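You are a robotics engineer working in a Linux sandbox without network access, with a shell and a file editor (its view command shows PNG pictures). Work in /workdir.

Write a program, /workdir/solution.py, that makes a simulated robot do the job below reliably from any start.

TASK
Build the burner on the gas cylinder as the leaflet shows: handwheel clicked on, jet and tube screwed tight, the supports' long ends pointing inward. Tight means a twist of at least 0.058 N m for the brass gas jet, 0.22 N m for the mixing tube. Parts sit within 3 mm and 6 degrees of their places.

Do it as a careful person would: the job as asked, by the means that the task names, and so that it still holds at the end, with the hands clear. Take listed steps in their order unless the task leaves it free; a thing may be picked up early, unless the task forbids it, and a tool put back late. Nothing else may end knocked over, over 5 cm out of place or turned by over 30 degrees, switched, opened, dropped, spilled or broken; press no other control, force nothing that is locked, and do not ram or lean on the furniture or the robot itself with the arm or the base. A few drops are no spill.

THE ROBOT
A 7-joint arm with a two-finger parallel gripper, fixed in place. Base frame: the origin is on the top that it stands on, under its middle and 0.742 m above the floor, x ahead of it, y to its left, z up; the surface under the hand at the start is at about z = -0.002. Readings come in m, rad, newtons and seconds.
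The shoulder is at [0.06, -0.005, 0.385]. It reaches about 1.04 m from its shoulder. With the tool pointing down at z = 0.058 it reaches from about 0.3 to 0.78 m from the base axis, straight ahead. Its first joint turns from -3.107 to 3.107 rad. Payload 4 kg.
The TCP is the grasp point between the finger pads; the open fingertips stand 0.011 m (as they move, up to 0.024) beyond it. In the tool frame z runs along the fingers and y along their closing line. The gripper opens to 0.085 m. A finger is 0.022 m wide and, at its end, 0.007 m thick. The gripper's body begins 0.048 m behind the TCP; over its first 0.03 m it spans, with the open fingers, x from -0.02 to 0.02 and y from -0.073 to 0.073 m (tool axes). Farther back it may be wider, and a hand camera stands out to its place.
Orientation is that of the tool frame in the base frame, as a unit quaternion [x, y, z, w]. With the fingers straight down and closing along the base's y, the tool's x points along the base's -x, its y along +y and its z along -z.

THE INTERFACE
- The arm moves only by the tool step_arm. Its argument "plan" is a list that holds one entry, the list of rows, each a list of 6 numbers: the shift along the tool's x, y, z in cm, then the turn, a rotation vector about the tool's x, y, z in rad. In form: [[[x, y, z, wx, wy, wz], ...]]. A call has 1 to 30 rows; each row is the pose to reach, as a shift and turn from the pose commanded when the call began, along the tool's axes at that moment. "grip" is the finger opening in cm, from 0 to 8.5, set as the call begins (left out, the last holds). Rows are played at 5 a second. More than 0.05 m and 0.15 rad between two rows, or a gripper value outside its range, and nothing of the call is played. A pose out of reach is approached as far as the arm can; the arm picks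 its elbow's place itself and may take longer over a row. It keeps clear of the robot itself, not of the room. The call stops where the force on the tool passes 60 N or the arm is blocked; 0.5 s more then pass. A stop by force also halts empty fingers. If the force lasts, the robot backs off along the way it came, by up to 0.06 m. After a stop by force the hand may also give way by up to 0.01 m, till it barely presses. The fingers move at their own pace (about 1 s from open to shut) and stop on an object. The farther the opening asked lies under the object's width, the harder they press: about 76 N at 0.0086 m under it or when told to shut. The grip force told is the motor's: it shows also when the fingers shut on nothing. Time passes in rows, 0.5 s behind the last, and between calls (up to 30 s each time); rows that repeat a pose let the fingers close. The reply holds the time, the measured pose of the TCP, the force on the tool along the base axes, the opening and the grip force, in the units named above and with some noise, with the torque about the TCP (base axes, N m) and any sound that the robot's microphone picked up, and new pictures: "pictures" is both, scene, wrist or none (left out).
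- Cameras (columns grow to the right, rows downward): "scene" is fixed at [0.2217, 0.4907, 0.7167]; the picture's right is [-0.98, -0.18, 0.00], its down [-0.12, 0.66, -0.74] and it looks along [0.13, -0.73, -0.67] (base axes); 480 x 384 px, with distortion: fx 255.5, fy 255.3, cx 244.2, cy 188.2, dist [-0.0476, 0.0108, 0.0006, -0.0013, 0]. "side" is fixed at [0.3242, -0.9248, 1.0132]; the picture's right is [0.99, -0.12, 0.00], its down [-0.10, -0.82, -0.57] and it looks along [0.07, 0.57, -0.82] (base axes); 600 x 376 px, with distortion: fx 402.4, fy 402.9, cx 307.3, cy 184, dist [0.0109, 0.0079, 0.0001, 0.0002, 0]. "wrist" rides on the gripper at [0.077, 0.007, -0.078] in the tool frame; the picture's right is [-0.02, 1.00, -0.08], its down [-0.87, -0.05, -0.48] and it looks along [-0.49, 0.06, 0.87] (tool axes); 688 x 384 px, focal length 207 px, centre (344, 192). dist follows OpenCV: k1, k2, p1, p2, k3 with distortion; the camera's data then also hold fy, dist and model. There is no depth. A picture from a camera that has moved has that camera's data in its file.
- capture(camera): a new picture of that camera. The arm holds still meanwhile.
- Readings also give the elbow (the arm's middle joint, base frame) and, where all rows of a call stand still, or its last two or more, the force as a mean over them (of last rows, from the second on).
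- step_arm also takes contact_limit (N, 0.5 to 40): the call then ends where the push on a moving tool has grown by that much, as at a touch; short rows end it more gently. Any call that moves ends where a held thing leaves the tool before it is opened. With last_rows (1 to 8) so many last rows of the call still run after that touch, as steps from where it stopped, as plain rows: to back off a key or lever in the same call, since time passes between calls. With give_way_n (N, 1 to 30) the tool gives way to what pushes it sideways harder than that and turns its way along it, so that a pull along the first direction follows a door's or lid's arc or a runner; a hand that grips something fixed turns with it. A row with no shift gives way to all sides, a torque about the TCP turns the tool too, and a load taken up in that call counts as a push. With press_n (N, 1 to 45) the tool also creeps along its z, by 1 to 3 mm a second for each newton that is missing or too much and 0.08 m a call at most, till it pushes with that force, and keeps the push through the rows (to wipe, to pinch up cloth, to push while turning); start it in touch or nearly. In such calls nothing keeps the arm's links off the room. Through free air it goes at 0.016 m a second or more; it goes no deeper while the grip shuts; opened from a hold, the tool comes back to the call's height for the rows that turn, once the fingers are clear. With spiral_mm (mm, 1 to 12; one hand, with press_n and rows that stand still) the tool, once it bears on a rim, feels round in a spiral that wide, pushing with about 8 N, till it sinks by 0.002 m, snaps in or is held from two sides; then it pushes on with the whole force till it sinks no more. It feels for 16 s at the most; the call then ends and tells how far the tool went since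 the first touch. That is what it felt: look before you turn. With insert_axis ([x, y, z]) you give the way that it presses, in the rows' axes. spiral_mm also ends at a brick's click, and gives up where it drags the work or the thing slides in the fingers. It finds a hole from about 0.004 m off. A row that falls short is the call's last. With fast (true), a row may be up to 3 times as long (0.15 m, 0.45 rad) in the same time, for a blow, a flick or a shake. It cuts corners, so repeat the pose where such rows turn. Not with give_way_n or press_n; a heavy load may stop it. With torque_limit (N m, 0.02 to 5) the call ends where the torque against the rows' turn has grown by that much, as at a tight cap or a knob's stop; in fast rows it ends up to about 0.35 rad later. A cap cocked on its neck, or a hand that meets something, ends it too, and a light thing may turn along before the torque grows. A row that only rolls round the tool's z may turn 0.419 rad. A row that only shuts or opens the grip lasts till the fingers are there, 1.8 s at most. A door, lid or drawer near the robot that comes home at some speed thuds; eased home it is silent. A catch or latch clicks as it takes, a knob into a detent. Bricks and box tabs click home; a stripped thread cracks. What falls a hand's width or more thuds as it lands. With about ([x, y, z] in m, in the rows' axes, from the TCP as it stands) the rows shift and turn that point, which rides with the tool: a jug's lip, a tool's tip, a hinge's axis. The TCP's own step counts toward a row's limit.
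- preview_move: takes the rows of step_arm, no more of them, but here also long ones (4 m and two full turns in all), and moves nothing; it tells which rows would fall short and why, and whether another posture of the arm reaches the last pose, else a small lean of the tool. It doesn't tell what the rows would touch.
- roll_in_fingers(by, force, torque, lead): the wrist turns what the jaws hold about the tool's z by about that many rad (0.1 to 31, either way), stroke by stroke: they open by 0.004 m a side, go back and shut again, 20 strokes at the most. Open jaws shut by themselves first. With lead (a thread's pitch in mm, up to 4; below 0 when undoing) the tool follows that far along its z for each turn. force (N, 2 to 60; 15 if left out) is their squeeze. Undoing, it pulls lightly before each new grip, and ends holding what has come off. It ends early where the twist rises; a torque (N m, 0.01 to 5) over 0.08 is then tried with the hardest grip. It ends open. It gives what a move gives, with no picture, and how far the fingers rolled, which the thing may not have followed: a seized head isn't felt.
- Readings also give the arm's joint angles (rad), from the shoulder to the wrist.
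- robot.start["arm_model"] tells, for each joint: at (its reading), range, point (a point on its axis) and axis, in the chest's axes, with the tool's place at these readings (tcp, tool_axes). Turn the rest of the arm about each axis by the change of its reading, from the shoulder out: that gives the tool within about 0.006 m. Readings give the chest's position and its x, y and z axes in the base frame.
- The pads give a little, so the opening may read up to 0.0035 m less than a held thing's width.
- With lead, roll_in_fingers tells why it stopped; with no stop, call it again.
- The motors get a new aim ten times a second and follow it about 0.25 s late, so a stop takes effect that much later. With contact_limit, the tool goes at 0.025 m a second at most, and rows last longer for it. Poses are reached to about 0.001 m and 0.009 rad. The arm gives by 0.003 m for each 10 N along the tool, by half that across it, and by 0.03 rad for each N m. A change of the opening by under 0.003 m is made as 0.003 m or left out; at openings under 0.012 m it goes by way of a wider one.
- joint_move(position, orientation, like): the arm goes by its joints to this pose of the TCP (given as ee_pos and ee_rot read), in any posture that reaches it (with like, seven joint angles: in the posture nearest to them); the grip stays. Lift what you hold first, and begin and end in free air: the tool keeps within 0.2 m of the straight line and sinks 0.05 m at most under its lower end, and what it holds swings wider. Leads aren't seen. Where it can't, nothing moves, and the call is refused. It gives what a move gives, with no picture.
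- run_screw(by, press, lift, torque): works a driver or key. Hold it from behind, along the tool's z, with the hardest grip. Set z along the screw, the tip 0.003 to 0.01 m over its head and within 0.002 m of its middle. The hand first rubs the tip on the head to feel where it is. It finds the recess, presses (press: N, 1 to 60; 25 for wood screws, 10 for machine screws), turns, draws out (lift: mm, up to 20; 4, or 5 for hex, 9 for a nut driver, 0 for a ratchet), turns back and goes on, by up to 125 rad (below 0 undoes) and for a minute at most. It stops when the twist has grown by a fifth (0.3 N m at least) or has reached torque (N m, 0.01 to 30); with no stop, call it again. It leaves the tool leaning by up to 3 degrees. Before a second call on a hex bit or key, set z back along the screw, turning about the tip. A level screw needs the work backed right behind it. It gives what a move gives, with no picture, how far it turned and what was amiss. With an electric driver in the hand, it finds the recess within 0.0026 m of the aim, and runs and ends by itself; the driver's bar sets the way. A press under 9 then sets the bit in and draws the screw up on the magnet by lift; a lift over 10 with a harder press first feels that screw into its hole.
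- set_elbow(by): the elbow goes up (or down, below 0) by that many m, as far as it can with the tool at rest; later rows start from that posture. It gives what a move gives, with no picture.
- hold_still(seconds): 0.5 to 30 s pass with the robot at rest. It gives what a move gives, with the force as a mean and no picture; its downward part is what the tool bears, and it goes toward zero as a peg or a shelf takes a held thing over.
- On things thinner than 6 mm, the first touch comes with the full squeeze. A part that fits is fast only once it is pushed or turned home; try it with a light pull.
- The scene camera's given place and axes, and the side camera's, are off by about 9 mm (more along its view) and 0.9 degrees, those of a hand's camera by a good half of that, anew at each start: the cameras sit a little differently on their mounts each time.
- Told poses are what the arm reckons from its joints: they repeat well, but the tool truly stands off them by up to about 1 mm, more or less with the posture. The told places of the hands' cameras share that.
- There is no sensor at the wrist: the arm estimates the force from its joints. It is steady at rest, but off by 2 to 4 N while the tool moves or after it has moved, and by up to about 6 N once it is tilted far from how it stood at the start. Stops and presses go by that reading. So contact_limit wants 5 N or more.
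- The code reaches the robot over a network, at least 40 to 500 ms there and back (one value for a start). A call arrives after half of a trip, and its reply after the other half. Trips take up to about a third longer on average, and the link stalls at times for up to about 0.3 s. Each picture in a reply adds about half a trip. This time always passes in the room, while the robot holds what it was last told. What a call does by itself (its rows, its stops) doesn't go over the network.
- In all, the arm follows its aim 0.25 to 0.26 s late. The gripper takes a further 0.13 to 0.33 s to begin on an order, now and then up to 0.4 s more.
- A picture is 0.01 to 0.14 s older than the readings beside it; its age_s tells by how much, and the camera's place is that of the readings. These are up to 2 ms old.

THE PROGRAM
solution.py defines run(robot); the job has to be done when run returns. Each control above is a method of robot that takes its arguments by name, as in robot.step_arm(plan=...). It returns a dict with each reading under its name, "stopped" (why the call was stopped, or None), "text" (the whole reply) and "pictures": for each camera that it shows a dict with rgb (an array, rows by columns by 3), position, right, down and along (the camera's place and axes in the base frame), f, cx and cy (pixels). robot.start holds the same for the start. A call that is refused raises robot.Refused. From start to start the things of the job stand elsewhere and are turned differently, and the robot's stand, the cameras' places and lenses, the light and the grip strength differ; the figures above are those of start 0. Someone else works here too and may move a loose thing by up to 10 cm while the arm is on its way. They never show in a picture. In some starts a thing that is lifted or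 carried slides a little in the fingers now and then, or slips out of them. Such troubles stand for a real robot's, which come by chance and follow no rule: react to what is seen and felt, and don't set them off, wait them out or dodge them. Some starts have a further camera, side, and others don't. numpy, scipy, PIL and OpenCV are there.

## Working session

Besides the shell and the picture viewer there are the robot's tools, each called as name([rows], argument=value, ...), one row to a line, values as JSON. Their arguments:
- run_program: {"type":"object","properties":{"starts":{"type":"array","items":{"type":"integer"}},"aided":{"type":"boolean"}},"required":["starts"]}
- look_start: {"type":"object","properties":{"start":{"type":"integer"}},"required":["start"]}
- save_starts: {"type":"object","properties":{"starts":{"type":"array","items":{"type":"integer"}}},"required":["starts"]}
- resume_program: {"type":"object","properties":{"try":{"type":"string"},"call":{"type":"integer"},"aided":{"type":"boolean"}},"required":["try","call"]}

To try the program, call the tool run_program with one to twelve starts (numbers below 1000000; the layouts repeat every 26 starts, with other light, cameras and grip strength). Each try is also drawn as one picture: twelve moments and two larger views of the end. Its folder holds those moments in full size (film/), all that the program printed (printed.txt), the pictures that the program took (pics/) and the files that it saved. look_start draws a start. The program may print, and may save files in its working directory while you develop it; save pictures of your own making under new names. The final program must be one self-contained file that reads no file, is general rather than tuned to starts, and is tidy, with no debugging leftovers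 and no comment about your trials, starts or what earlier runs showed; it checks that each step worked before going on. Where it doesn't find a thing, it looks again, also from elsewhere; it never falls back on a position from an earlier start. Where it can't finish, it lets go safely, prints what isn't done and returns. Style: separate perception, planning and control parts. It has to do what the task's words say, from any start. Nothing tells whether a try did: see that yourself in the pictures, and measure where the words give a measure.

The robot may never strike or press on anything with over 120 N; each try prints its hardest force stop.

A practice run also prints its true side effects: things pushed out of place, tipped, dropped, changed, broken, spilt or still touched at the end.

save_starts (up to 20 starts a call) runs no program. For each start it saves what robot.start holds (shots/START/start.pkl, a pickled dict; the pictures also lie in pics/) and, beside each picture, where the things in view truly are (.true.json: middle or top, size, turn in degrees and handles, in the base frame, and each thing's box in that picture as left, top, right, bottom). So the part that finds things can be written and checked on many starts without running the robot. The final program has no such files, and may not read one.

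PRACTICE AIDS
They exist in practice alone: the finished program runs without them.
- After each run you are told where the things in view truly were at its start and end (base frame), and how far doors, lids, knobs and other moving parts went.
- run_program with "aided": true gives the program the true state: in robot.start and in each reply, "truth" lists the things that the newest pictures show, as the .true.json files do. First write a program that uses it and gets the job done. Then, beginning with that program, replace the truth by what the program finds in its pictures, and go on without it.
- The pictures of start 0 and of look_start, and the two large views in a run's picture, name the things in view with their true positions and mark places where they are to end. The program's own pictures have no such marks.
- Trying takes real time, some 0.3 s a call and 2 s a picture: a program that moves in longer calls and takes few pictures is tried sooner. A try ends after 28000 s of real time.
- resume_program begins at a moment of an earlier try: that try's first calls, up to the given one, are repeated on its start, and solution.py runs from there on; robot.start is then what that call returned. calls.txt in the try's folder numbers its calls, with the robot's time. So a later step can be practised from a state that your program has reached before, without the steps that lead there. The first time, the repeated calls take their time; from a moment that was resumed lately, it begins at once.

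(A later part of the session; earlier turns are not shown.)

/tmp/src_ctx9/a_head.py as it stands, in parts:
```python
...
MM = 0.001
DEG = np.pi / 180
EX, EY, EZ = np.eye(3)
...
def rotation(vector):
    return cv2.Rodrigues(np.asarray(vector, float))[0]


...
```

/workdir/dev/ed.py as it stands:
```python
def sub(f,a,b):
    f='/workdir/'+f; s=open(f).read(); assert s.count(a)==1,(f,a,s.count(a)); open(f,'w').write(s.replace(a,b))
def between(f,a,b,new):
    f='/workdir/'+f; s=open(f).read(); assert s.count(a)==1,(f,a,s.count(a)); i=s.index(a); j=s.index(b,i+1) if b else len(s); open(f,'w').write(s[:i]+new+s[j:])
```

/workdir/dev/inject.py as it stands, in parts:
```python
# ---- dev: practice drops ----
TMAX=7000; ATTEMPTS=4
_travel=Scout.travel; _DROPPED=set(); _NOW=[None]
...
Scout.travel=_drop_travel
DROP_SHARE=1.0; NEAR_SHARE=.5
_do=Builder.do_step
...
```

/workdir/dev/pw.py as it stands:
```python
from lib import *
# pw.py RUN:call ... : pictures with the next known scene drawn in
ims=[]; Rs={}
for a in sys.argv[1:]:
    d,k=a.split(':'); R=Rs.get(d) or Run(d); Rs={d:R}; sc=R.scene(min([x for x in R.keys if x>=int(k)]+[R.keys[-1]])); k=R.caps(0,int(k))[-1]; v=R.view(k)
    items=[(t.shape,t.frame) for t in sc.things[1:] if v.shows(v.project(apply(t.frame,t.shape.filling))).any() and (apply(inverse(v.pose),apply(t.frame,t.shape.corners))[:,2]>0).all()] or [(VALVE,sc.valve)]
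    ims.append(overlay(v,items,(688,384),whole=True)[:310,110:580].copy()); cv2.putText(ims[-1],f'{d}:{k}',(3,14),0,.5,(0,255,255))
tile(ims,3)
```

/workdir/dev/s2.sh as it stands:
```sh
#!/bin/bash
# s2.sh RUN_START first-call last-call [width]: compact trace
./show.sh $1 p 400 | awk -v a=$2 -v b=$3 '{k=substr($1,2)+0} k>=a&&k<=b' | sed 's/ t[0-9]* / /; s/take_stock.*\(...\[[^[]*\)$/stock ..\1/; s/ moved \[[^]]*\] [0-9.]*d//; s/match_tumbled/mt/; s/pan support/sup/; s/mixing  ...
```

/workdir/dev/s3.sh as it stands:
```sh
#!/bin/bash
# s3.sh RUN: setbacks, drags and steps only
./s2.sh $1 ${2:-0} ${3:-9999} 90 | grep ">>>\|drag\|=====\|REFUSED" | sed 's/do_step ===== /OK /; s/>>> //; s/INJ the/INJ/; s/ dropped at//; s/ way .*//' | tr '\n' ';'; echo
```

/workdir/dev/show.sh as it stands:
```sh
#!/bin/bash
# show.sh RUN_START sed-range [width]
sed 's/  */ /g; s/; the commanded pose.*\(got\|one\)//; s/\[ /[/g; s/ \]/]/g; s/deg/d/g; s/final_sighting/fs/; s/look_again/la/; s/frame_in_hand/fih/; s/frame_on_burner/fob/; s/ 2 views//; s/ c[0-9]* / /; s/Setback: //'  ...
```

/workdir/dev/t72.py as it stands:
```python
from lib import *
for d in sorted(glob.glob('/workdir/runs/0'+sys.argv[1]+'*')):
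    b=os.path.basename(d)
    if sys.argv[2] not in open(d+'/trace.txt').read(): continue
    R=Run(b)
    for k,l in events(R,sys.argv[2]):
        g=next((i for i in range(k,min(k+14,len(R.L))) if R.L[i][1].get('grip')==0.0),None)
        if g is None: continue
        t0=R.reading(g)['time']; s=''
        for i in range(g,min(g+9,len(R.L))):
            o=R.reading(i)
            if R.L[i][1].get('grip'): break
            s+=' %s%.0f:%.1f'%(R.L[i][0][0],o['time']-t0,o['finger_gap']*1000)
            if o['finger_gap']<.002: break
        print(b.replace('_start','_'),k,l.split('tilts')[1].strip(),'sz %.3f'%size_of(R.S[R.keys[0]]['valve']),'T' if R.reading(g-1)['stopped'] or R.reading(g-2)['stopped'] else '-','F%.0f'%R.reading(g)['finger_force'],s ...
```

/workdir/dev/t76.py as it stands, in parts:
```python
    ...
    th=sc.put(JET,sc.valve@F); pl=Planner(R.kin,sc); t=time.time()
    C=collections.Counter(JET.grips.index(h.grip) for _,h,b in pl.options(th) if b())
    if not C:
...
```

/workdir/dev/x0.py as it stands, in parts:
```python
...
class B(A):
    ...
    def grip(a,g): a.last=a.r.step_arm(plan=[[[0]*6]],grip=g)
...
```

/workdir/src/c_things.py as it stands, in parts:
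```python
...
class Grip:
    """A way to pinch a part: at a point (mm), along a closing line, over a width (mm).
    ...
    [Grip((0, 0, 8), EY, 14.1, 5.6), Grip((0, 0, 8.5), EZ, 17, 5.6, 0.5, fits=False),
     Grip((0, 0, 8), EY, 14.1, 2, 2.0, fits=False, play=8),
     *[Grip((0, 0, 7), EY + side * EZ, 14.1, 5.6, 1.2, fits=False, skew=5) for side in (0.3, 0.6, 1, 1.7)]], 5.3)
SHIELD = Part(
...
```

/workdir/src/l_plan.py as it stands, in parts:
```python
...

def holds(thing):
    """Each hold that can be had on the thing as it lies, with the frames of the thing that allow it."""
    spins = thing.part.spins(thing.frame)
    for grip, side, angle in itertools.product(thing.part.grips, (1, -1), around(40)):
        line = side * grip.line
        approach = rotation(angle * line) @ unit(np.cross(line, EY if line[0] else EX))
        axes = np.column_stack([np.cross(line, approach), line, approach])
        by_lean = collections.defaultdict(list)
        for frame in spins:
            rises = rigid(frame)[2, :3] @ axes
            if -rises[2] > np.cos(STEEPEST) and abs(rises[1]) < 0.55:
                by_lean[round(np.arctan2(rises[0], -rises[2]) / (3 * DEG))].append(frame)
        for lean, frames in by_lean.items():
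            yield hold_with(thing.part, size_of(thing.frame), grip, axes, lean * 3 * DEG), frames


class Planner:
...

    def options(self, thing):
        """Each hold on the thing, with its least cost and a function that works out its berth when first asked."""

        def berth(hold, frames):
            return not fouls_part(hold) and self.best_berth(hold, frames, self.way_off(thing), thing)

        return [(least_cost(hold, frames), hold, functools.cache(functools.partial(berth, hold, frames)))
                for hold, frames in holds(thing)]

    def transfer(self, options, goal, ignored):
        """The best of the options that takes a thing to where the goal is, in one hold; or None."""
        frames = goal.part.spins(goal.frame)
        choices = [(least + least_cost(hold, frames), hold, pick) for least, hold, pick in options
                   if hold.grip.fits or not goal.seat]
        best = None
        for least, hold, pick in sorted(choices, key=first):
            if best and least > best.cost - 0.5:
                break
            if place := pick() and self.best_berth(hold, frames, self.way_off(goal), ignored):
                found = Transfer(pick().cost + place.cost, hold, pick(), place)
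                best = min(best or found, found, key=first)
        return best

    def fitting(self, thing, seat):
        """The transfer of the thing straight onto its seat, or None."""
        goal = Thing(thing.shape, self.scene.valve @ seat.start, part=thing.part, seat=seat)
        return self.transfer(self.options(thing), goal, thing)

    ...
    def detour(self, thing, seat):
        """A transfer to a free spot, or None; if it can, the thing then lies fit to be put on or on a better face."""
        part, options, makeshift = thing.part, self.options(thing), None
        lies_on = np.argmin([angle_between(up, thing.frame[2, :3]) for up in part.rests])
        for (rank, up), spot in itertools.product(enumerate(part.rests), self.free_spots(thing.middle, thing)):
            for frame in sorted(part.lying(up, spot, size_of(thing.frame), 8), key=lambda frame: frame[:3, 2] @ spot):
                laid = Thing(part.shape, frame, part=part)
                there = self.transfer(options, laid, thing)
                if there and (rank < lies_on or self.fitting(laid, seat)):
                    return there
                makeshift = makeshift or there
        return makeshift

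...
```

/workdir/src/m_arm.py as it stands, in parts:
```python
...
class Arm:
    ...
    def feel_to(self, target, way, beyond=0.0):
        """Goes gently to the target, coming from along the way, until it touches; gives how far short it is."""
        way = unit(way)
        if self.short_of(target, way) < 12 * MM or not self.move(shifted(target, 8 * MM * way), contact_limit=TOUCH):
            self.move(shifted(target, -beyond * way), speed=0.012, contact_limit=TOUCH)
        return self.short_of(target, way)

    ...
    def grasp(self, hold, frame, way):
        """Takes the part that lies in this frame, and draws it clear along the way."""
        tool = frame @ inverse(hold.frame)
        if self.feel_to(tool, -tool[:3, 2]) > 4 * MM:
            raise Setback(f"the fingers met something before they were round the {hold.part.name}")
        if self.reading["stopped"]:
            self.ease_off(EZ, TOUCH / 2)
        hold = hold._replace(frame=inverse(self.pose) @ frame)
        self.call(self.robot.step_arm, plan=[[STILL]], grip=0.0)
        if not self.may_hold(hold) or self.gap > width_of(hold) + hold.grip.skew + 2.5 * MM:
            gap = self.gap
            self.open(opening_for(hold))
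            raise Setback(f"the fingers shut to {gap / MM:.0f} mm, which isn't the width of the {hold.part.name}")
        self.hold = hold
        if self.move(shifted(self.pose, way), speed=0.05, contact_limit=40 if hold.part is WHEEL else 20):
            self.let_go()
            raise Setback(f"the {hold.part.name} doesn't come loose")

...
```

```bash
cd /workdir/dev && python - <<'E'
from ed import *
sub('src/c_things.py','''     Grip((0, 0, 8), EY, 14.1, 2, 2.0, fits=False, play=8),
     *[Grip((0, 0, 7), EY + side * EZ, 14.1, 5.6, 1.2, fits=False, skew=5) for side in (0.3, 0.6, 1, 1.7)]], 5.3)''','''     *[Grip((0, 0, 7), EY + side * EZ, 14.1, 5.6, 1.2, fits=False, skew=5) for side in (0.3, 0.6, 1, 1.7)],
     *[Grip((0, 0, 7.5), rotation(angle * DEG * EX) @ EY, 14.1, 2.5, 3.0, fits=False, skew=min(angle / 4, 5), play=5)
       for angle in range(0, 91, 10)]], 5.3)''')
sub('src/l_plan.py','''def holds(thing):
    """Each hold that can be had on the thing as it lies,''','''def holds(thing, grips):
    """Each hold that the grips give on the thing as it lies,''')
sub('src/l_plan.py','itertools.product(thing.part.grips, (1, -1)','itertools.product(grips, (1, -1)')
sub('src/l_plan.py','def options(self, thing):','def options(self, thing, grips):')
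sub('src/l_plan.py','in holds(thing)]','in holds(thing, grips)]')
sub('src/l_plan.py','''for least, hold, pick in options
                   if hold.grip.fits or not goal.seat]''','''for least, hold, pick in options]''')
sub('src/l_plan.py','self.transfer(self.options(thing), goal, thing)','self.transfer(self.options(thing, [grip for grip in thing.part.grips if grip.fits]), goal, thing)')
sub('src/l_plan.py','thing.part, self.options(thing), None','thing.part, self.options(thing, thing.part.grips), None')
sub('src/m_arm.py','''        if self.feel_to(tool, -tool[:3, 2]) > 4 * MM:''','''        shallow = hold.grip.reach < 3 * MM
        if self.feel_to(tool, -tool[:3, 2], beyond=2 * MM if shallow else 0.0) > 4 * MM:''')
E
sed -i 's/pl.options(th)/pl.options(th,th.part.grips)/g' t42.py t63.py t61.py t76.py; cat t61.py; python - <<'E'
from ed import *
between('dev/inject.py','DROP_SHARE=1.0','\n_do=','DROP_SHARE=.6; NEAR_SHARE=.15')
sub('dev/inject.py','ATTEMPTS=4','ATTEMPTS=6')
E
./build.sh inject.py
```

```text
from lib import *
# planner Monte-Carlo: parts dropped along their carry: t61.py half n parts...
rng=np.random.default_rng(int(sys.argv[1])); N=int(sys.argv[2]); PS=[globals()[p] for p in sys.argv[3:]]
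runs={}
for f in sorted(glob.glob('../runs/0[12]*/states.pkl')): runs[int(f.split('start')[1].split('/')[0])%26]=f.split('/')[2]
fails=[]; cnt=collections.Counter()
for lay,d in sorted(runs.items())[int(sys.argv[1])::2]:
    R=Run(d)
    if not R.keys: continue
    for P in PS:
        seat=[s for s in SEATS if s.part is P][0]
        for n in range(N):
            sc=R.scene(R.keys[0]); pl=Planner(R.kin,sc); s=size_of(sc.valve)
            for st in SEATS[:SEATS.index(seat)]: sc.forget(sc.loose(st.part)[:1]); sc.put(st.part,sc.valve@st.frame,st)
            if not sc.loose(P): break
            src=sc.loose(P)[0]; sc.forget([src])
            while True:
                u=rng.random(); spot=src.middle*(1-u)+u*apply(sc.valve,seat.frame[:3,3])+rng.normal(0,.06,3); spot[2]=sc.level
                up=P.rests[rng.integers(2 if P is SUPPORT else 3) if rng.random()<.7 or P is SUPPORT else 0]; fr=P.lying(up,spot,s,72); fr=fr[rng.integers(len(fr))]
                keep=sc.things[2].margin; sc.things[2].margin=0; dd=sc.distance(apply(fr,np.vstack([P.shape.corners,P.shape.filling]))).min(); sc.things[2].margin=keep
                if dd>0: break
            th=sc.put(P,fr); t0=time.time(); tf=pl.fitting(th,seat); kind='direct'
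            if not tf: tf=pl.detour(th,seat); kind='detour' if tf else 'none'
            if tf:
                try:
                    pl.route(R.q(0),tf.pick.free,opening_for(tf.hold),None); sc.forget([th]); pl.route(tf.pick.loaded,tf.place.loaded,width_of(tf.hold),tf.hold)
                except Setback: kind='noroute'
            cnt[P.name,kind]+=1
            if kind in('none','noroute'):
                near=min([t for t in sc.things if t is not th],key=lambda t:t.distance(apply(fr,P.shape.filling)).min())
                print(P.name,d[1:].replace('start',''),kind,th.middle.round(2),'up',np.round(up,1),'rv %.0f'%(norm((th.middle-sc.valve[:3,3])[:2])/MM),near.part.name if near.part else sc.things.index(near),'%.0f'%(dd/MM),flush=True); fails.append((d,P.name,fr))
pickle.dump(fails,open(f'/tmp/mc{sys.argv[1]}.pk','wb')); print('z',dict(cnt))
2393 solution.py
```

run_program(starts=[109,111,112,113,114,115], aided=true)

```text
start 109: the program ran to its end; ended at 2505 s after 872 calls; force stops 0; side effects: stove tube was dropped, not set down; stove dish was dropped, not set down; stove arm1 was dropped, not set down; stove arm3 was dropped, not set down; picture: runs/029_start109/film.png
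truly, at the start (base frame, m): wind shield middle [0.674, -0.575, 0.007], turned 135.0 degrees; brass burner head middle [0.389, -0.639, 0.008], turned -44.0 degrees; black burner cap middle [0.655, -0.332, 0.002], turned -42.0 degrees; pan support middle [0.219, -0.17, 0.062], turned -61.0 degrees; pan support middle [0.271, -0.141, 0.062], turned -61.0 degrees; pan support middle [0.323, -0.112, 0.062], turned -61.0 degrees; red handwheel middle [0.584, -0.509, 0.022], turned 129.0 degrees; brass gas jet middle [0.744, -0.463, 0.001], turned 46.0 degrees; mixing tube middle [0.564, -0.308, 0.008], turned -103.0 degrees; leaflet middle [0.465, 0.018, 0.131], turned -58.0 degrees
truly, at the end (base frame, m): wind shield middle [0.764, -0.809, 0.007], turned 18.0 degrees; brass burner head middle [0.432, -0.337, 0.24], turned -87.0 degrees; black burner cap middle [0.432, -0.337, 0.256], turned -61.0 degrees; pan support middle [0.486, -0.291, 0.223], turned 41.0 degrees; pan support middle [0.446, -0.406, 0.223], turned -79.0 degrees; pan support middle [0.365, -0.314, 0.223], turned 161.0 degrees; red handwheel middle [0.348, -0.41, 0.161], turned -49.0 degrees; brass gas jet middle [0.432, -0.337, 0.208], turned 155.0 degrees; mixing tube middle [0.432, -0.337, 0.213], turned 164.0 degrees; leaflet middle [0.465, 0.018, 0.131], turned -58.0 degrees
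t2504 c774 #50 Setback: INJ the handwheel dropped at r 0.23 z 0.09.; #158 Setback: INJ the gas jet dropped at r 0.16 z 0.10.; #244 fingers shut to 0 mm, which isn't the width of the wind shield.; #871 Stopped: some. Not done: wind shield. 15

start 111: the program ran to its end; ended at 3844 s after 1028 calls; force stops 0; side effects: none; picture: runs/029_start111/film.png
truly, at the start (base frame, m): wind shield middle [0.225, -0.251, 0.004], turned 101.0 degrees; brass burner head middle [0.387, -0.309, 0.005], turned -60.0 degrees; black burner cap middle [0.315, -0.014, 0.0], turned -80.0 degrees; pan support middle [0.505, -0.708, 0.056], turned 56.0 degrees; pan support middle [0.458, -0.677, 0.056], turned 56.0 degrees; pan support middle [0.412, -0.646, 0.056], turned 56.0 degrees; red handwheel middle [0.407, -0.105, 0.018], turned -50.0 degrees; brass gas jet middle [0.52, -0.257, -0.001], turned 135.0 degrees; mixing tube middle [0.49, -0.379, 0.005], turned 55.0 degrees
truly, at the end (base frame, m): wind shield middle [0.336, -0.426, 0.181], turned -60.0 degrees; brass burner head middle [0.336, -0.426, 0.222], turned -164.0 degrees; black burner cap middle [0.535, -0.051, 0.019], turned -90.0 degrees; pan support middle [0.27, -0.428, 0.206], turned -178.0 degrees; pan support middle [0.367, -0.368, 0.206], turned 62.0 degrees; pan support middle [0.371, -0.482, 0.206], turned -58.0 degrees; red handwheel middle [0.441, -0.422, 0.148], turned 92.0 degrees; brass gas jet middle [0.336, -0.426, 0.192], turned 1.0 degrees; mixing tube middle [0.336, -0.426, 0.197], turned -73.0 degrees
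t3844 c7752 #78 Setback: INJ the gas jet dropped at r 0.04 z 0.25.; #167 wind shield isn't in the fingers.; #214 wind shield isn't in the fingers.; #1027 Stopped: some. Not done: burner cap. 15

start 112: the program ran to its end; ended at 1875 s after 583 calls; force stops 0; side effects: stove tube was dropped, not set down; stove arm3 was dropped, not set down; stove cap was dropped, not set down; picture: runs/029_start112/film.png
truly, at the start (base frame, m): wind shield middle [0.537, 0.114, 0.012], turned -148.0 degrees; brass burner head middle [0.196, -0.262, 0.013], turned 11.0 degrees; black burner cap middle [0.505, -0.211, 0.007], turned -82.0 degrees; pan support middle [0.149, 0.393, 0.066], turned -85.0 degrees; pan support middle [0.208, 0.398, 0.066], turned -85.0 degrees; pan support middle [0.267, 0.404, 0.067], turned -85.0 degrees; red handwheel middle [0.242, -0.161, 0.027], turned -65.0 degrees; brass gas jet middle [0.161, -0.002, 0.006], turned -34.0 degrees; mixing tube middle [0.328, -0.059, 0.013], turned 151.0 degrees
truly, at the end (base frame, m): wind shield middle [0.319, 0.148, 0.2], turned -104.0 degrees; brass burner head middle [0.319, 0.147, 0.245], turned 100.0 degrees; black burner cap middle [0.318, 0.147, 0.261], turned 2.0 degrees; pan support middle [0.389, 0.145, 0.228], turned -2.0 degrees; pan support middle [0.281, 0.088, 0.228], turned -122.0 degrees; pan support middle [0.286, 0.211, 0.228], turned 118.0 degrees; red handwheel middle [0.207, 0.152, 0.165], turned -92.0 degrees; brass gas jet middle [0.319, 0.148, 0.212], turned -121.0 degrees; mixing tube middle [0.319, 0.148, 0.218], turned 82.0 degrees
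t1875 c438 #142 Setback: INJ the wind shield dropped at r 0.25 z 0.12.; #208 Setback: INJ the mixing tube dropped at r 0.29 z 0.22.; #352 Setback: INJ the burner cap dropped at r 0.34 z 0.14.; #582 The burner is built. 5

start 113: the program ran to its end; ended at 3066 s after 956 calls; force stops 0; side effects: stove arm3 was dropped, not set down; stove dish was dropped, not set down; stove arm1 was dropped, not set down; stove tube was dropped, not set down; picture: runs/029_start113/film.png
truly, at the start (base frame, m): wind shield middle [0.31, 0.06, 0.009], turned 163.0 degrees; brass burner head middle [0.373, 0.216, 0.01], turned -61.0 degrees; black burner cap middle [0.109, 0.267, 0.004], turned 99.0 degrees; pan support middle [0.597, -0.355, 0.063], turned 105.0 degrees; pan support middle [0.54, -0.37, 0.063], turned 105.0 degrees; pan support middle [0.484, -0.385, 0.063], turned 105.0 degrees; red handwheel middle [0.563, 0.186, 0.024], turned -115.0 degrees; mixing tube middle [0.235, 0.29, 0.01], turned 1.0 degrees
truly, at the end (base frame, m): wind shield middle [0.376, -0.121, 0.193], turned -35.0 degrees; brass burner head middle [0.376, -0.121, 0.237], turned 42.0 degrees; black burner cap middle [0.376, -0.121, 0.253], turned 36.0 degrees; pan support middle [0.308, -0.135, 0.22], turned -168.0 degrees; pan support middle [0.397, -0.055, 0.22], turned 72.0 degrees; pan support middle [0.423, -0.172, 0.22], turned -48.0 degrees; red handwheel middle [0.483, -0.098, 0.159], turned 102.0 degrees; mixing tube middle [0.376, -0.121, 0.21], turned 78.0 degrees
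t3066 c1379 #82 gas jet isn't where it was.; #149 Setback: INJ the wind shield dropped at r 0.03 z 0.29.; #203 Setback: there is no clear way for the arm.; #955 The burner is built. 11

start 114: the program ran to its end; ended at 4717 s after 1229 calls; force stops 0; side effects: none; picture: runs/029_start114/film.png
truly, at the start (base frame, m): wind shield middle [0.46, -0.379, 0.01], turned -165.0 degrees; brass burner head middle [0.56, -0.586, 0.011], turned -69.0 degrees; black burner cap middle [0.298, -0.514, 0.006], turned -20.0 degrees; pan support middle [0.289, -0.085, 0.062], turned -78.0 degrees; pan support middle [0.344, -0.073, 0.062], turned -78.0 degrees; pan support middle [0.4, -0.073, 0.062], turned 93.0 degrees; red handwheel middle [0.127, -0.56, 0.025], turned 84.0 degrees; brass gas jet middle [0.154, -0.408, 0.005], turned 77.0 degrees; mixing tube middle [0.312, -0.623, 0.011], turned 158.0 degrees; parts board middle [0.133, -0.51, 0.01], turned -100.0 degrees
truly, at the end (base frame, m): wind shield middle [0.294, -0.373, 0.188], turned 153.0 degrees; brass burner head middle [0.295, -0.373, 0.23], turned -86.0 degrees; black burner cap middle [0.294, -0.373, 0.245], turned 23.0 degrees; pan support middle [0.36, -0.361, 0.214], turned 10.0 degrees; pan support middle [0.263, -0.399, 0.198], turned 176.0 degrees; pan support middle [0.271, -0.435, 0.214], turned -110.0 degrees; red handwheel middle [0.191, -0.391, 0.155], turned 100.0 degrees; brass gas jet middle [0.294, -0.372, 0.199], turned 119.0 degrees; mixing tube middle [0.294, -0.372, 0.204], turned 121.0 degrees
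t4716 c2677 #48 Setback: INJ the handwheel dropped at r 0.21 z 0.12.; #168 Setback: INJ the gas jet dropped at r 0.39 z 0.22.; #289 Setback: INJ the wind shield dropped at r 0.05 z 0.28.; #1227 Stopped: some. Not done: pan support. 15

start 115: the program ran to its end; ended at 3314 s after 1067 calls; force stops 0; side effects: stove cap on the floor; stove arm2 was dropped, not set down; stove cap was dropped, not set down; stove head was dropped, not set down; picture: runs/029_start115/film.png
truly, at the start (base frame, m): wind shield middle [0.667, -0.097, 0.007], turned -8.0 degrees; brass burner head middle [0.408, -0.317, 0.008], turned 74.0 degrees; black burner cap middle [0.857, -0.34, 0.003], turned -169.0 degrees; pan support middle [0.378, 0.039, 0.059], turned -31.0 degrees; pan support middle [0.407, 0.087, 0.059], turned -31.0 degrees; pan support middle [0.437, 0.135, 0.059], turned -31.0 degrees; red handwheel middle [0.653, -0.393, 0.021], turned -53.0 degrees; brass gas jet middle [0.541, -0.4, 0.001], turned -79.0 degrees; mixing tube middle [0.361, -0.153, 0.008], turned -6.0 degrees
truly, at the end (base frame, m): wind shield middle [0.484, -0.112, 0.186], turned -124.0 degrees; brass burner head middle [0.483, -0.111, 0.229], turned -46.0 degrees; black burner cap middle [0.203, -0.848, -0.737], turned 16.0 degrees; pan support middle [0.532, -0.065, 0.212], turned 44.0 degrees; pan support middle [0.418, -0.092, 0.213], turned 164.0 degrees; pan support middle [0.499, -0.176, 0.212], turned -76.0 degrees; red handwheel middle [0.407, -0.185, 0.153], turned 134.0 degrees; brass gas jet middle [0.484, -0.111, 0.198], turned -71.0 degrees; mixing tube middle [0.484, -0.111, 0.203], turned -90.0 degrees
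t3314 c961 #45 Setback: INJ the handwheel dropped at r 0.33 z 0.09.; #122 Setback: INJ the gas jet dropped at r 0.03 z 0.24.; #241 Setback: INJ the wind shield dropped at r 0.14 z 0.28.; #1066 Stopped: some. Not done: burner cap. 13
```

```bash
cd /workdir/dev && for s in 109 111 112 113 114 115; do echo "== $s"; ./s3.sh 029_$s; done; ./s2.sh 029_109 200 480 140; python t72.py 29 "pick wind shield grip 1"
```

```text
== 109
#50 INJ wheel r 0.23 z 0.09.;#115 OK wheel;#132 REFUSED joint_move it found no;#158 INJ jet r 0.16 z 0.10.;#232 OK jet;#244 fingers shut to 0 mm, which isn't the width of the shield.;#264 INJ shield r 0.04 z 0.30.;#298 hand can't get at the shield.;#303 hand can't get at the shield.;#308 hand can't get at the shield.;#313 hand can't get at the shield.;#314 FAILED the shield couldn't be put on;#314 OK shield;#360 INJ tube r 0.10 z 0.32.;#440 OK tube;#454 INJ head r 0.30 z 0.08.;#511 OK head;#539 OK cap;#557 INJ sup r 0.10 z 0.36.;#627 OK sup;#662 INJ sup r 0.12 z 0.31.;#755 OK sup;#772 REFUSED joint_move it found no;#778 INJ sup r 0.11 z 0.31.;#871 OK sup;#871 Stopped: some. Not done: shield.;
== 111
#62 OK wheel;#78 INJ jet r 0.04 z 0.25.;#151 OK jet;#167 shield isn't in the fingers.;#214 shield isn't in the fingers.;#292 OK shield;#307 INJ tube r 0.18 z 0.10.;#392 tube wasn't found.;#487 OK tube;#517 OK head;#534 INJ cap r 0.03 z 0.30.;#636 cap isn't in the fingers.;#706 no hold was found on the cap.;#775 no hold was found on the cap.;#822 cap isn't in the fingers.;#892 no hold was found on the cap.;#893 FAILED the cap couldn't be put on;#893 OK cap;#922 OK sup;#932 sup isn't in the fingers.;#947 drag tilt 36;#1002 OK sup;#1017 INJ sup r 0.08 z 0.31.;#1027 OK sup;#1027 Stopped: some. Not done: cap.;
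== 112
#64 OK wheel;#99 REFUSED joint_move it found no;#128 OK jet;#142 INJ shield r 0.25 z 0.12.;#190 OK shield;#208 INJ tube r 0.29 z 0.22.;#308 OK tube;#337 OK head;#352 INJ cap r 0.34 z 0.14.;#408 OK cap;#435 OK sup;#463 OK sup;#478 INJ sup r 0.08 z 0.35.;#537 REFUSED joint_move it found no;#541 REFUSED joint_move it found no;#582 OK sup;#582 The is built.;
== 113
#63 OK wheel;#82 jet isn't where it was.;#132 OK jet;#149 INJ shield r 0.03 z 0.29.;#200 drag tilt 36;#203 there is no clear;#258 OK shield;#323 INJ tube r 0.32 z 0.22.;#418 OK tube;#430 head isn't in the fingers.;#474 head isn't in the fingers.;#558 OK head;#589 OK cap;#603 INJ sup r 0.17 z 0.27.;#671 OK sup;#685 INJ sup r 0.19 z 0.32.;#804 OK sup;#819 REFUSED joint_move it found no;#824 INJ sup r 0.21 z 0.26.;#885 sup isn't in the fingers.;#935 REFUSED joint_move it found no;#955 OK sup;#955 The is built.;
== 114
#48 INJ wheel r 0.21 z 0.12.;#131 OK wheel;#168 INJ jet r 0.39 z 0.22.;#271 OK jet;#289 INJ shield r 0.05 z 0.28.;#299 OK shield;#313 INJ tube r 0.24 z 0.11.;#388 OK tube;#415 OK head;#433 INJ cap r 0.11 z 0.27.;#495 OK cap;#510 INJ sup r 0.09 z 0.33.;#581 OK sup;#627 INJ sup r 0.18 z 0.28.;#760 OK sup;#820 drag tilt 0;#877 hand can't get at the sup.;#941 hand can't get at the sup.;#1010 hand can't get at the sup.;#1029 drag tilt 0;#1091 hand can't get at the sup.;#1157 hand can't get at the sup.;#1226 hand can't get at the sup.;#1227 FAILED the sup couldn't be put on;#1227 OK sup;#1227 Stopped: some. Not done: sup.;
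== 115
#45 INJ wheel r 0.33 z 0.09.;#106 OK wheel;#122 INJ jet r 0.03 z 0.24.;#225 OK jet;#241 INJ shield r 0.14 z 0.28.;#284 REFUSED joint_move it found no;#326 OK shield;#373 OK tube;#388 INJ head r 0.17 z 0.20.;#470 OK head;#485 INJ cap r 0.06 z 0.32.;#579 hand can't get at the cap.;#674 fingers shut to 0 mm, which isn't the width of the cap.;#773 cap wasn't found.;#870 cap wasn't found.;#879 cap doesn't sit in its place.;#880 FAILED the cap couldn't be put on;#880 OK cap;#908 OK sup;#934 OK sup;#950 INJ sup r 0.14 z 0.29.;#999 drag tilt 0;#1066 OK sup;#1066 Stopped: some. Not done: cap.;
#201 fs ag 0.62 [-0.1 -0.2 -0.1] 0.0d err [-0.2 0.3 -0.2] 0.0d
#208 fih gap 14.3 ag 0.41>0.43 [-0.2 0. -0.3] 0.1d err [0.1 0.9 0.2] 0.3d was err [0.1 0.9 -0.2] 0.2d
#214 insert True at [-0.3 0.5 1.2] 0.4d F [-0.7, 2.1, 4.9]
#224 roll_in_fingers fingers rolled: 17.802 | strokes: 6 [0.6, -0.7, -1.2]
#225 roll_in_fingers fingers rolled: 3.159 | strokes: 4 | the twist at the wrist rose to the torque asked for [0.0, -0.3, -0.7]
#232 fob jet ag 0.57 [0.1 0.1 0.5] 0.3d err [-0. 0.8 -0.6] 0.3d
#232 do_step ===== jet
#237 la shield ag 0.81 at [0.674 -0.575 0.007] err [-0.2 -0. 0.1] 0.0d
#237 pick shield grip 0 0.5 0.3 [18, 18]
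#240 fs ag 0.87 [0. -0.3 -0.1] 0.0d err [-0.2 -0.3 0.1] 0.0d
#244 >>> fingers shut to 0 mm, which isn't the width of the shield.
#251 mt shield r0.03 z0.01 merit 0.21/0.67 at [0.69 -0.595 0.058] err [2.7 37. 51.3] 88.1d
#251 la shield ag 0.81 at [0.687 -0.631 0.007] err [-0.1 0.7 -0.1] 0.0d
#251 pick shield grip 0 0.9 1.1 [36, 36]
#255 fs ag 0.81 [0.2 -0.1 -0.] 0.0d err [0.1 0.6 -0.1] 0.0d
#264 >>> INJ the shield dropped at r 0.04 z 0.30.
#270 fob shield NONE err [-332.1 472.6 188.5] 0.0d
#294 stock ..tub[0.56 -0.31]
#298 la shield ag 0.65 at [0.763 -0.808 0.007] err [-0.8 1.2 -0.1] 0.0d
#298 detour None
#298 >>> hand can't get at the shield.
#303 la shield ag 0.70 at [0.764 -0.809 0.007] err [-0.4 0.4 -0.1] 0.0d
#303 detour None
#303 >>> hand can't get at the shield.
#308 la shield ag 0.72 at [0.764 -0.808 0.007] err [-0.4 0.7 -0.1] 0.0d
#308 detour None
#308 >>> hand can't get at the shield.
#313 la shield ag 0.67 at [0.764 -0.808 0.007] err [-0.4 0.5 -0.1] 0.0d
#313 detour None
#313 >>> hand can't get at the shield.
#314 >>> FAILED the shield couldn't be put on
#314 do_step ===== shield
#321 la tube ag 0.46 at [0.564 -0.307 0.008] err [-0.4 1. 0.3] 0.6d
#321 pick tube grip 0 0.7 0.7 [23, 23]
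#325 fs ag 0.47 [-0.1 -0.1 0.1] 0.0d err [-0.5 0.8 0.4] 0.6d
#343 la tube ag 0.50 at [0.322 -0.509 0.008] err [0.6 0.9 0.3] 0.4d
#343 pick tube grip 0 2.0 1.6 [49, 45]
#349 fs ag 0.50 [-0.8 0.4 -0.3] 0.0d err [-0.1 1.3 -0.] 0.4d
#359 heard: thud, thud [-1.2, 0.3, -0.3]
#360 >>> INJ the tube dropped at r 0.10 z 0.32.
#366 fob tube NONE err [127.9 -7.4 191.8] 0.0d
#394 stock ..tub[0.3 -0.33]
#402 la tube ag 0.61 at [0.304 -0.329 0.021] err [0.5 0.4 0.4] 0.0d
#402 pick tube grip 0 0.8 0.4 [18, 18]
#409 fs ag 0.52 [-0.1 0.6 0.2] 0.0d err [0.4 1. 0.7] 0.0d
#417 fih gap 23.5 ag 0.43>0.58 [-0.3 -0.5 0.3] 0.2d err [-0.4 0.6 0.1] 0.8d was err [-0.5 -0.1 0.3] 0.6d
#422 stopped in row 14: TOUCH [0.6, -1.0, -1.0]
#422 insert True at [-0.5 0.4 -1.8] 0.2d F [0.6, -1.0, -1.0]
#432 roll_in_fingers fingers rolled: 17.802 | strokes: 6 [0.7, 0.5, 0.1]
#433 roll_in_fingers fingers rolled: 2.496 | strokes: 3 | the twist at the wrist rose to the torque asked for [0.7, -0.4, -0.4]
#440 fob tube ag 0.58 [0.2 0.1 0.1] 0.2d err [0.2 0.8 -0.1] 0.2d
#440 do_step ===== tube
#444 la head ag 0.66 at [0.388 -0.639 0.009] err [-0.6 0.1 0.5] 0.0d
#444 pick head grip 0 0.1 0.0 [0, 0]
#447 fs ag 0.76 [0.3 -0.3 -0.2] 0.0d err [-0.3 -0.2 0.3] 0.0d
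#454 >>> INJ the head dropped at r 0.30 z 0.08.
029_111 204 [64, 54] sz 0.962 - F65  s0:54.4 s3:54.4 j6:24.4 h8:0.0
029_111 246 [64, 54] sz 0.962 - F66  s0:53.6 s3:53.6 j8:53.6 j13:53.6 j15:53.6 s18:53.6 s20:53.6
029_113 216 [64, 41] sz 1.008 - F82  s0:55.9 s3:55.6 j5:55.6 j16:55.3 s19:55.3 s20:55.3
029_115 272 [64, 41] sz 0.979 - F49  s0:54.1 s3:54.1 j6:54.1 j6:54.1 j8:54.1 j10:54.1 j12:54.1 j16:54.1 j18:54.1
```

```bash
cd /workdir/dev && ./s2.sh 029_111 534 780 120 | grep -v " fs \|mt cap r0.0[23]"; echo; ./s2.sh 029_114 627 880 120 | grep "mt sup r0.0[59]\|drag\|>>>"; ./s2.sh 029_115 485 680 120 | grep -v " fs "; python pw.py 029_111:640 029_111:660 029_111:680 029_114:812 029_114:877 029_114:874
```

```text
#534 >>> INJ the cap dropped at r 0.03 z 0.30.
#540 fob cap NONE err [-34.4 -281.5 237.6] 180.0d
#568 stock ..cap[0.37 -0.15]
#572 la cap ag 0.51 at [0.37 -0.146 0.] err [-0.2 -0.6 0.1] 0.0d
#572 pick cap grip 0 3.4 0.7 [63, 27]
#595 la cap ag 0.49 at [0.538 -0.047 0.019] err [-2.3 2.2 -0.5] 179.6d
#595 pick cap grip 0 0.2 0.1 [0, 0]
#612 la cap ag 0.45 at [0.537 -0.047 0.019] err [-1. -0.3 -0.3] 0.1d
#612 pick cap grip 0 1.5 0.1 [15, 0]
#629 la cap ag 0.50 at [0.539 -0.05 0.018] err [0.1 -0.3 -0.7] 0.6d
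#629 pick cap grip 0 0.1 0.1 [0, 0]
#636 stopped in row 3: the held thing left the tool [-0.3, 3.3, 1.9]
#636 >>> cap isn't in the fingers.
#638 stopped in row 2: the held thing left the tool [-0.3, 2.1, 0.5]
#643 la cap ag 0.53 at [0.536 -0.045 0.019] err [-4.2 -0.3 -0.4] 0.4d
#643 pick cap grip 0 0.2 1.5 [0, 15]
#660 la cap ag 0.47 at [0.534 -0.05 0.018] err [-0.6 -0.1 -0.5] 179.8d
#660 pick cap grip 0 0.1 1.6 [0, 15]
#677 la cap ag 0.46 at [0.539 -0.05 0.018] err [0.2 -0.1 -0.5] 179.7d
#677 pick cap grip 0 0.3 0.1 [0, 0]
#694 la cap ag 0.45 at [0.54 -0.05 0.019] err [0.4 -0.5 -0.5] 179.9d
#694 pick cap grip 0 0.1 0.1 [0, 0]
#706 >>> no hold was found on the cap.
#712 la cap ag 0.54 at [0.54 -0.051 0.018] err [0. 0.1 -0.6] 180.0d
#712 pick cap grip 0 0.1 0.8 [9, 9]
#729 la cap ag 0.43 at [0.54 -0.051 0.018] err [0.1 0.1 -0.7] 179.5d
#729 pick cap grip 0 0.4 0.0 [0, 0]
#746 la cap ag 0.53 at [0.541 -0.047 0.019] err [0.3 -0.1 -0.4] 179.9d
#746 pick cap grip 0 0.6 0.1 [0, 0]
#763 la cap ag 0.52 at [0.54 -0.05 0.019] err [0.5 -0.7 -0.3] 179.6d
#763 pick cap grip 0 0.1 0.3 [0, 0]
#775 >>> no hold was found on the cap.

#627 >>> INJ the sup dropped at r 0.18 z 0.28.
#798 mt sup r0.09 z0.02 merit 0.23/0.66 at [0.377 -0.034 0.008] err [16.7 327. -206.] 91.9d
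#806 mt sup r0.09 z0.01 merit 0.30/0.66 at [0.146 -0.537 0.03] err [-102.6 -133.7 -169.3] 138.6d
#812 mt sup r0.09 z0.26 merit 0.51/0.66 at [0.248 -0.404 0.199] err [-0.7 -1. -0.3] 91.2d
#820 drag tilt 0 way [-0.083 0.034 0.]
#856 mt sup r0.09 z0.02 merit 0.32/0.66 at [0.336 -0.148 0.035] err [-23.7 213.4 -178.6] 70.3d
#863 mt sup r0.09 z0.01 merit 0.25/0.66 at [0.171 -0.434 0.079] err [-92.4 -34.9 -118.9] 73.6d
#869 mt sup r0.09 z0.26 merit 0.39/0.66 at [0.259 -0.399 0.218] err [-4.2 0.5 19.9] 134.5d
#877 mt sup r0.05 z0.15 merit 0.52/0.66 at [0.263 -0.4 0.199] err [-0.1 -0.9 0.7] 91.5d
#877 >>> hand can't get at the sup.
#485 hold_still heard: thud, thud [-1.8, -2.6, 0.7]
#485 >>> INJ the cap dropped at r 0.06 z 0.32.
#491 fob cap NONE err [280.9 736.5 981.4] 0.0d
#520 stock ..boa[0.62 -0.36]
#529 mt cap r0.09 z0.01 merit 0.30/0.70 at [0.404 0.014 0.053] err [201.2 861.8 790.3] 96.2d
#538 mt cap r0.09 z0.01 merit 0.21/0.70 at [0.614 -0.328 0.022] err [410.7 520.2 759.4] 46.3d
#544 mt cap r0.09 z0.26 merit 0.35/0.70 at [0.416 -0.132 0.146] err [212.6 716. 883.] 92.3d
#552 mt cap r0.05 z0.14 merit 0.30/0.70 at [0.42 -0.132 0.159] err [216.7 716. 896.] 88.8d
#559 mt cap r0.05 z0.14 merit 0.28/0.70 at [0.517 -0.177 0.171] err [314. 670.8 907.8] 112.1d
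#565 mt cap r0.05 z0.14 merit 0.33/0.70 at [0.552 -0.084 0.172] err [349.1 763.9 909.3] 52.5d
#571 mt cap r0.05 z0.14 merit 0.28/0.70 at [0.529 -0.063 0.179] err [326. 784.8 916.1] 100.6d
#579 mt cap r0.05 z0.14 merit 0.31/0.70 at [0.412 -0.104 0.155] err [209. 743.6 891.6] 110.0d
#579 detour None
#579 >>> hand can't get at the cap.
#586 mt cap r0.02 z0.15 merit 0.00/0.70 None
#586 la cap NONE
#608 stock ..boa[0.62 -0.36]
#617 mt cap r0.09 z0.01 merit 0.28/0.70 at [0.399 0.026 0.057] err [195.6 873.6 794.2] 97.6d
#625 mt cap r0.09 z0.01 merit 0.20/0.70 at [0.629 -0.392 0.022] err [426.3 455.5 758.5] 45.1d
#631 mt cap r0.09 z0.26 merit 0.34/0.70 at [0.45 -0.184 0.159] err [247.1 663.8 896.2] 58.3d
#638 mt cap r0.05 z0.14 merit 0.30/0.70 at [0.41 -0.121 0.145] err [206.6 726.9 882.1] 95.1d
#645 mt cap r0.05 z0.14 merit 0.27/0.70 at [0.525 -0.168 0.181] err [321.9 680.4 917.8] 100.7d
#652 mt cap r0.05 z0.14 merit 0.32/0.70 at [0.547 -0.081 0.168] err [343.7 767. 905.] 44.5d
#658 mt cap r0.05 z0.14 merit 0.27/0.70 at [0.514 -0.06 0.147] err [310.9 787.8 883.9] 58.6d
#666 mt cap r0.05 z0.14 merit 0.28/0.70 at [0.423 -0.07 0.174] err [219.7 778.4 911.4] 66.9d
#666 pick cap grip 0 2.9 0.7 [41, 18]
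#674 >>> fingers shut to 0 mm, which isn't the width of the cap.
```

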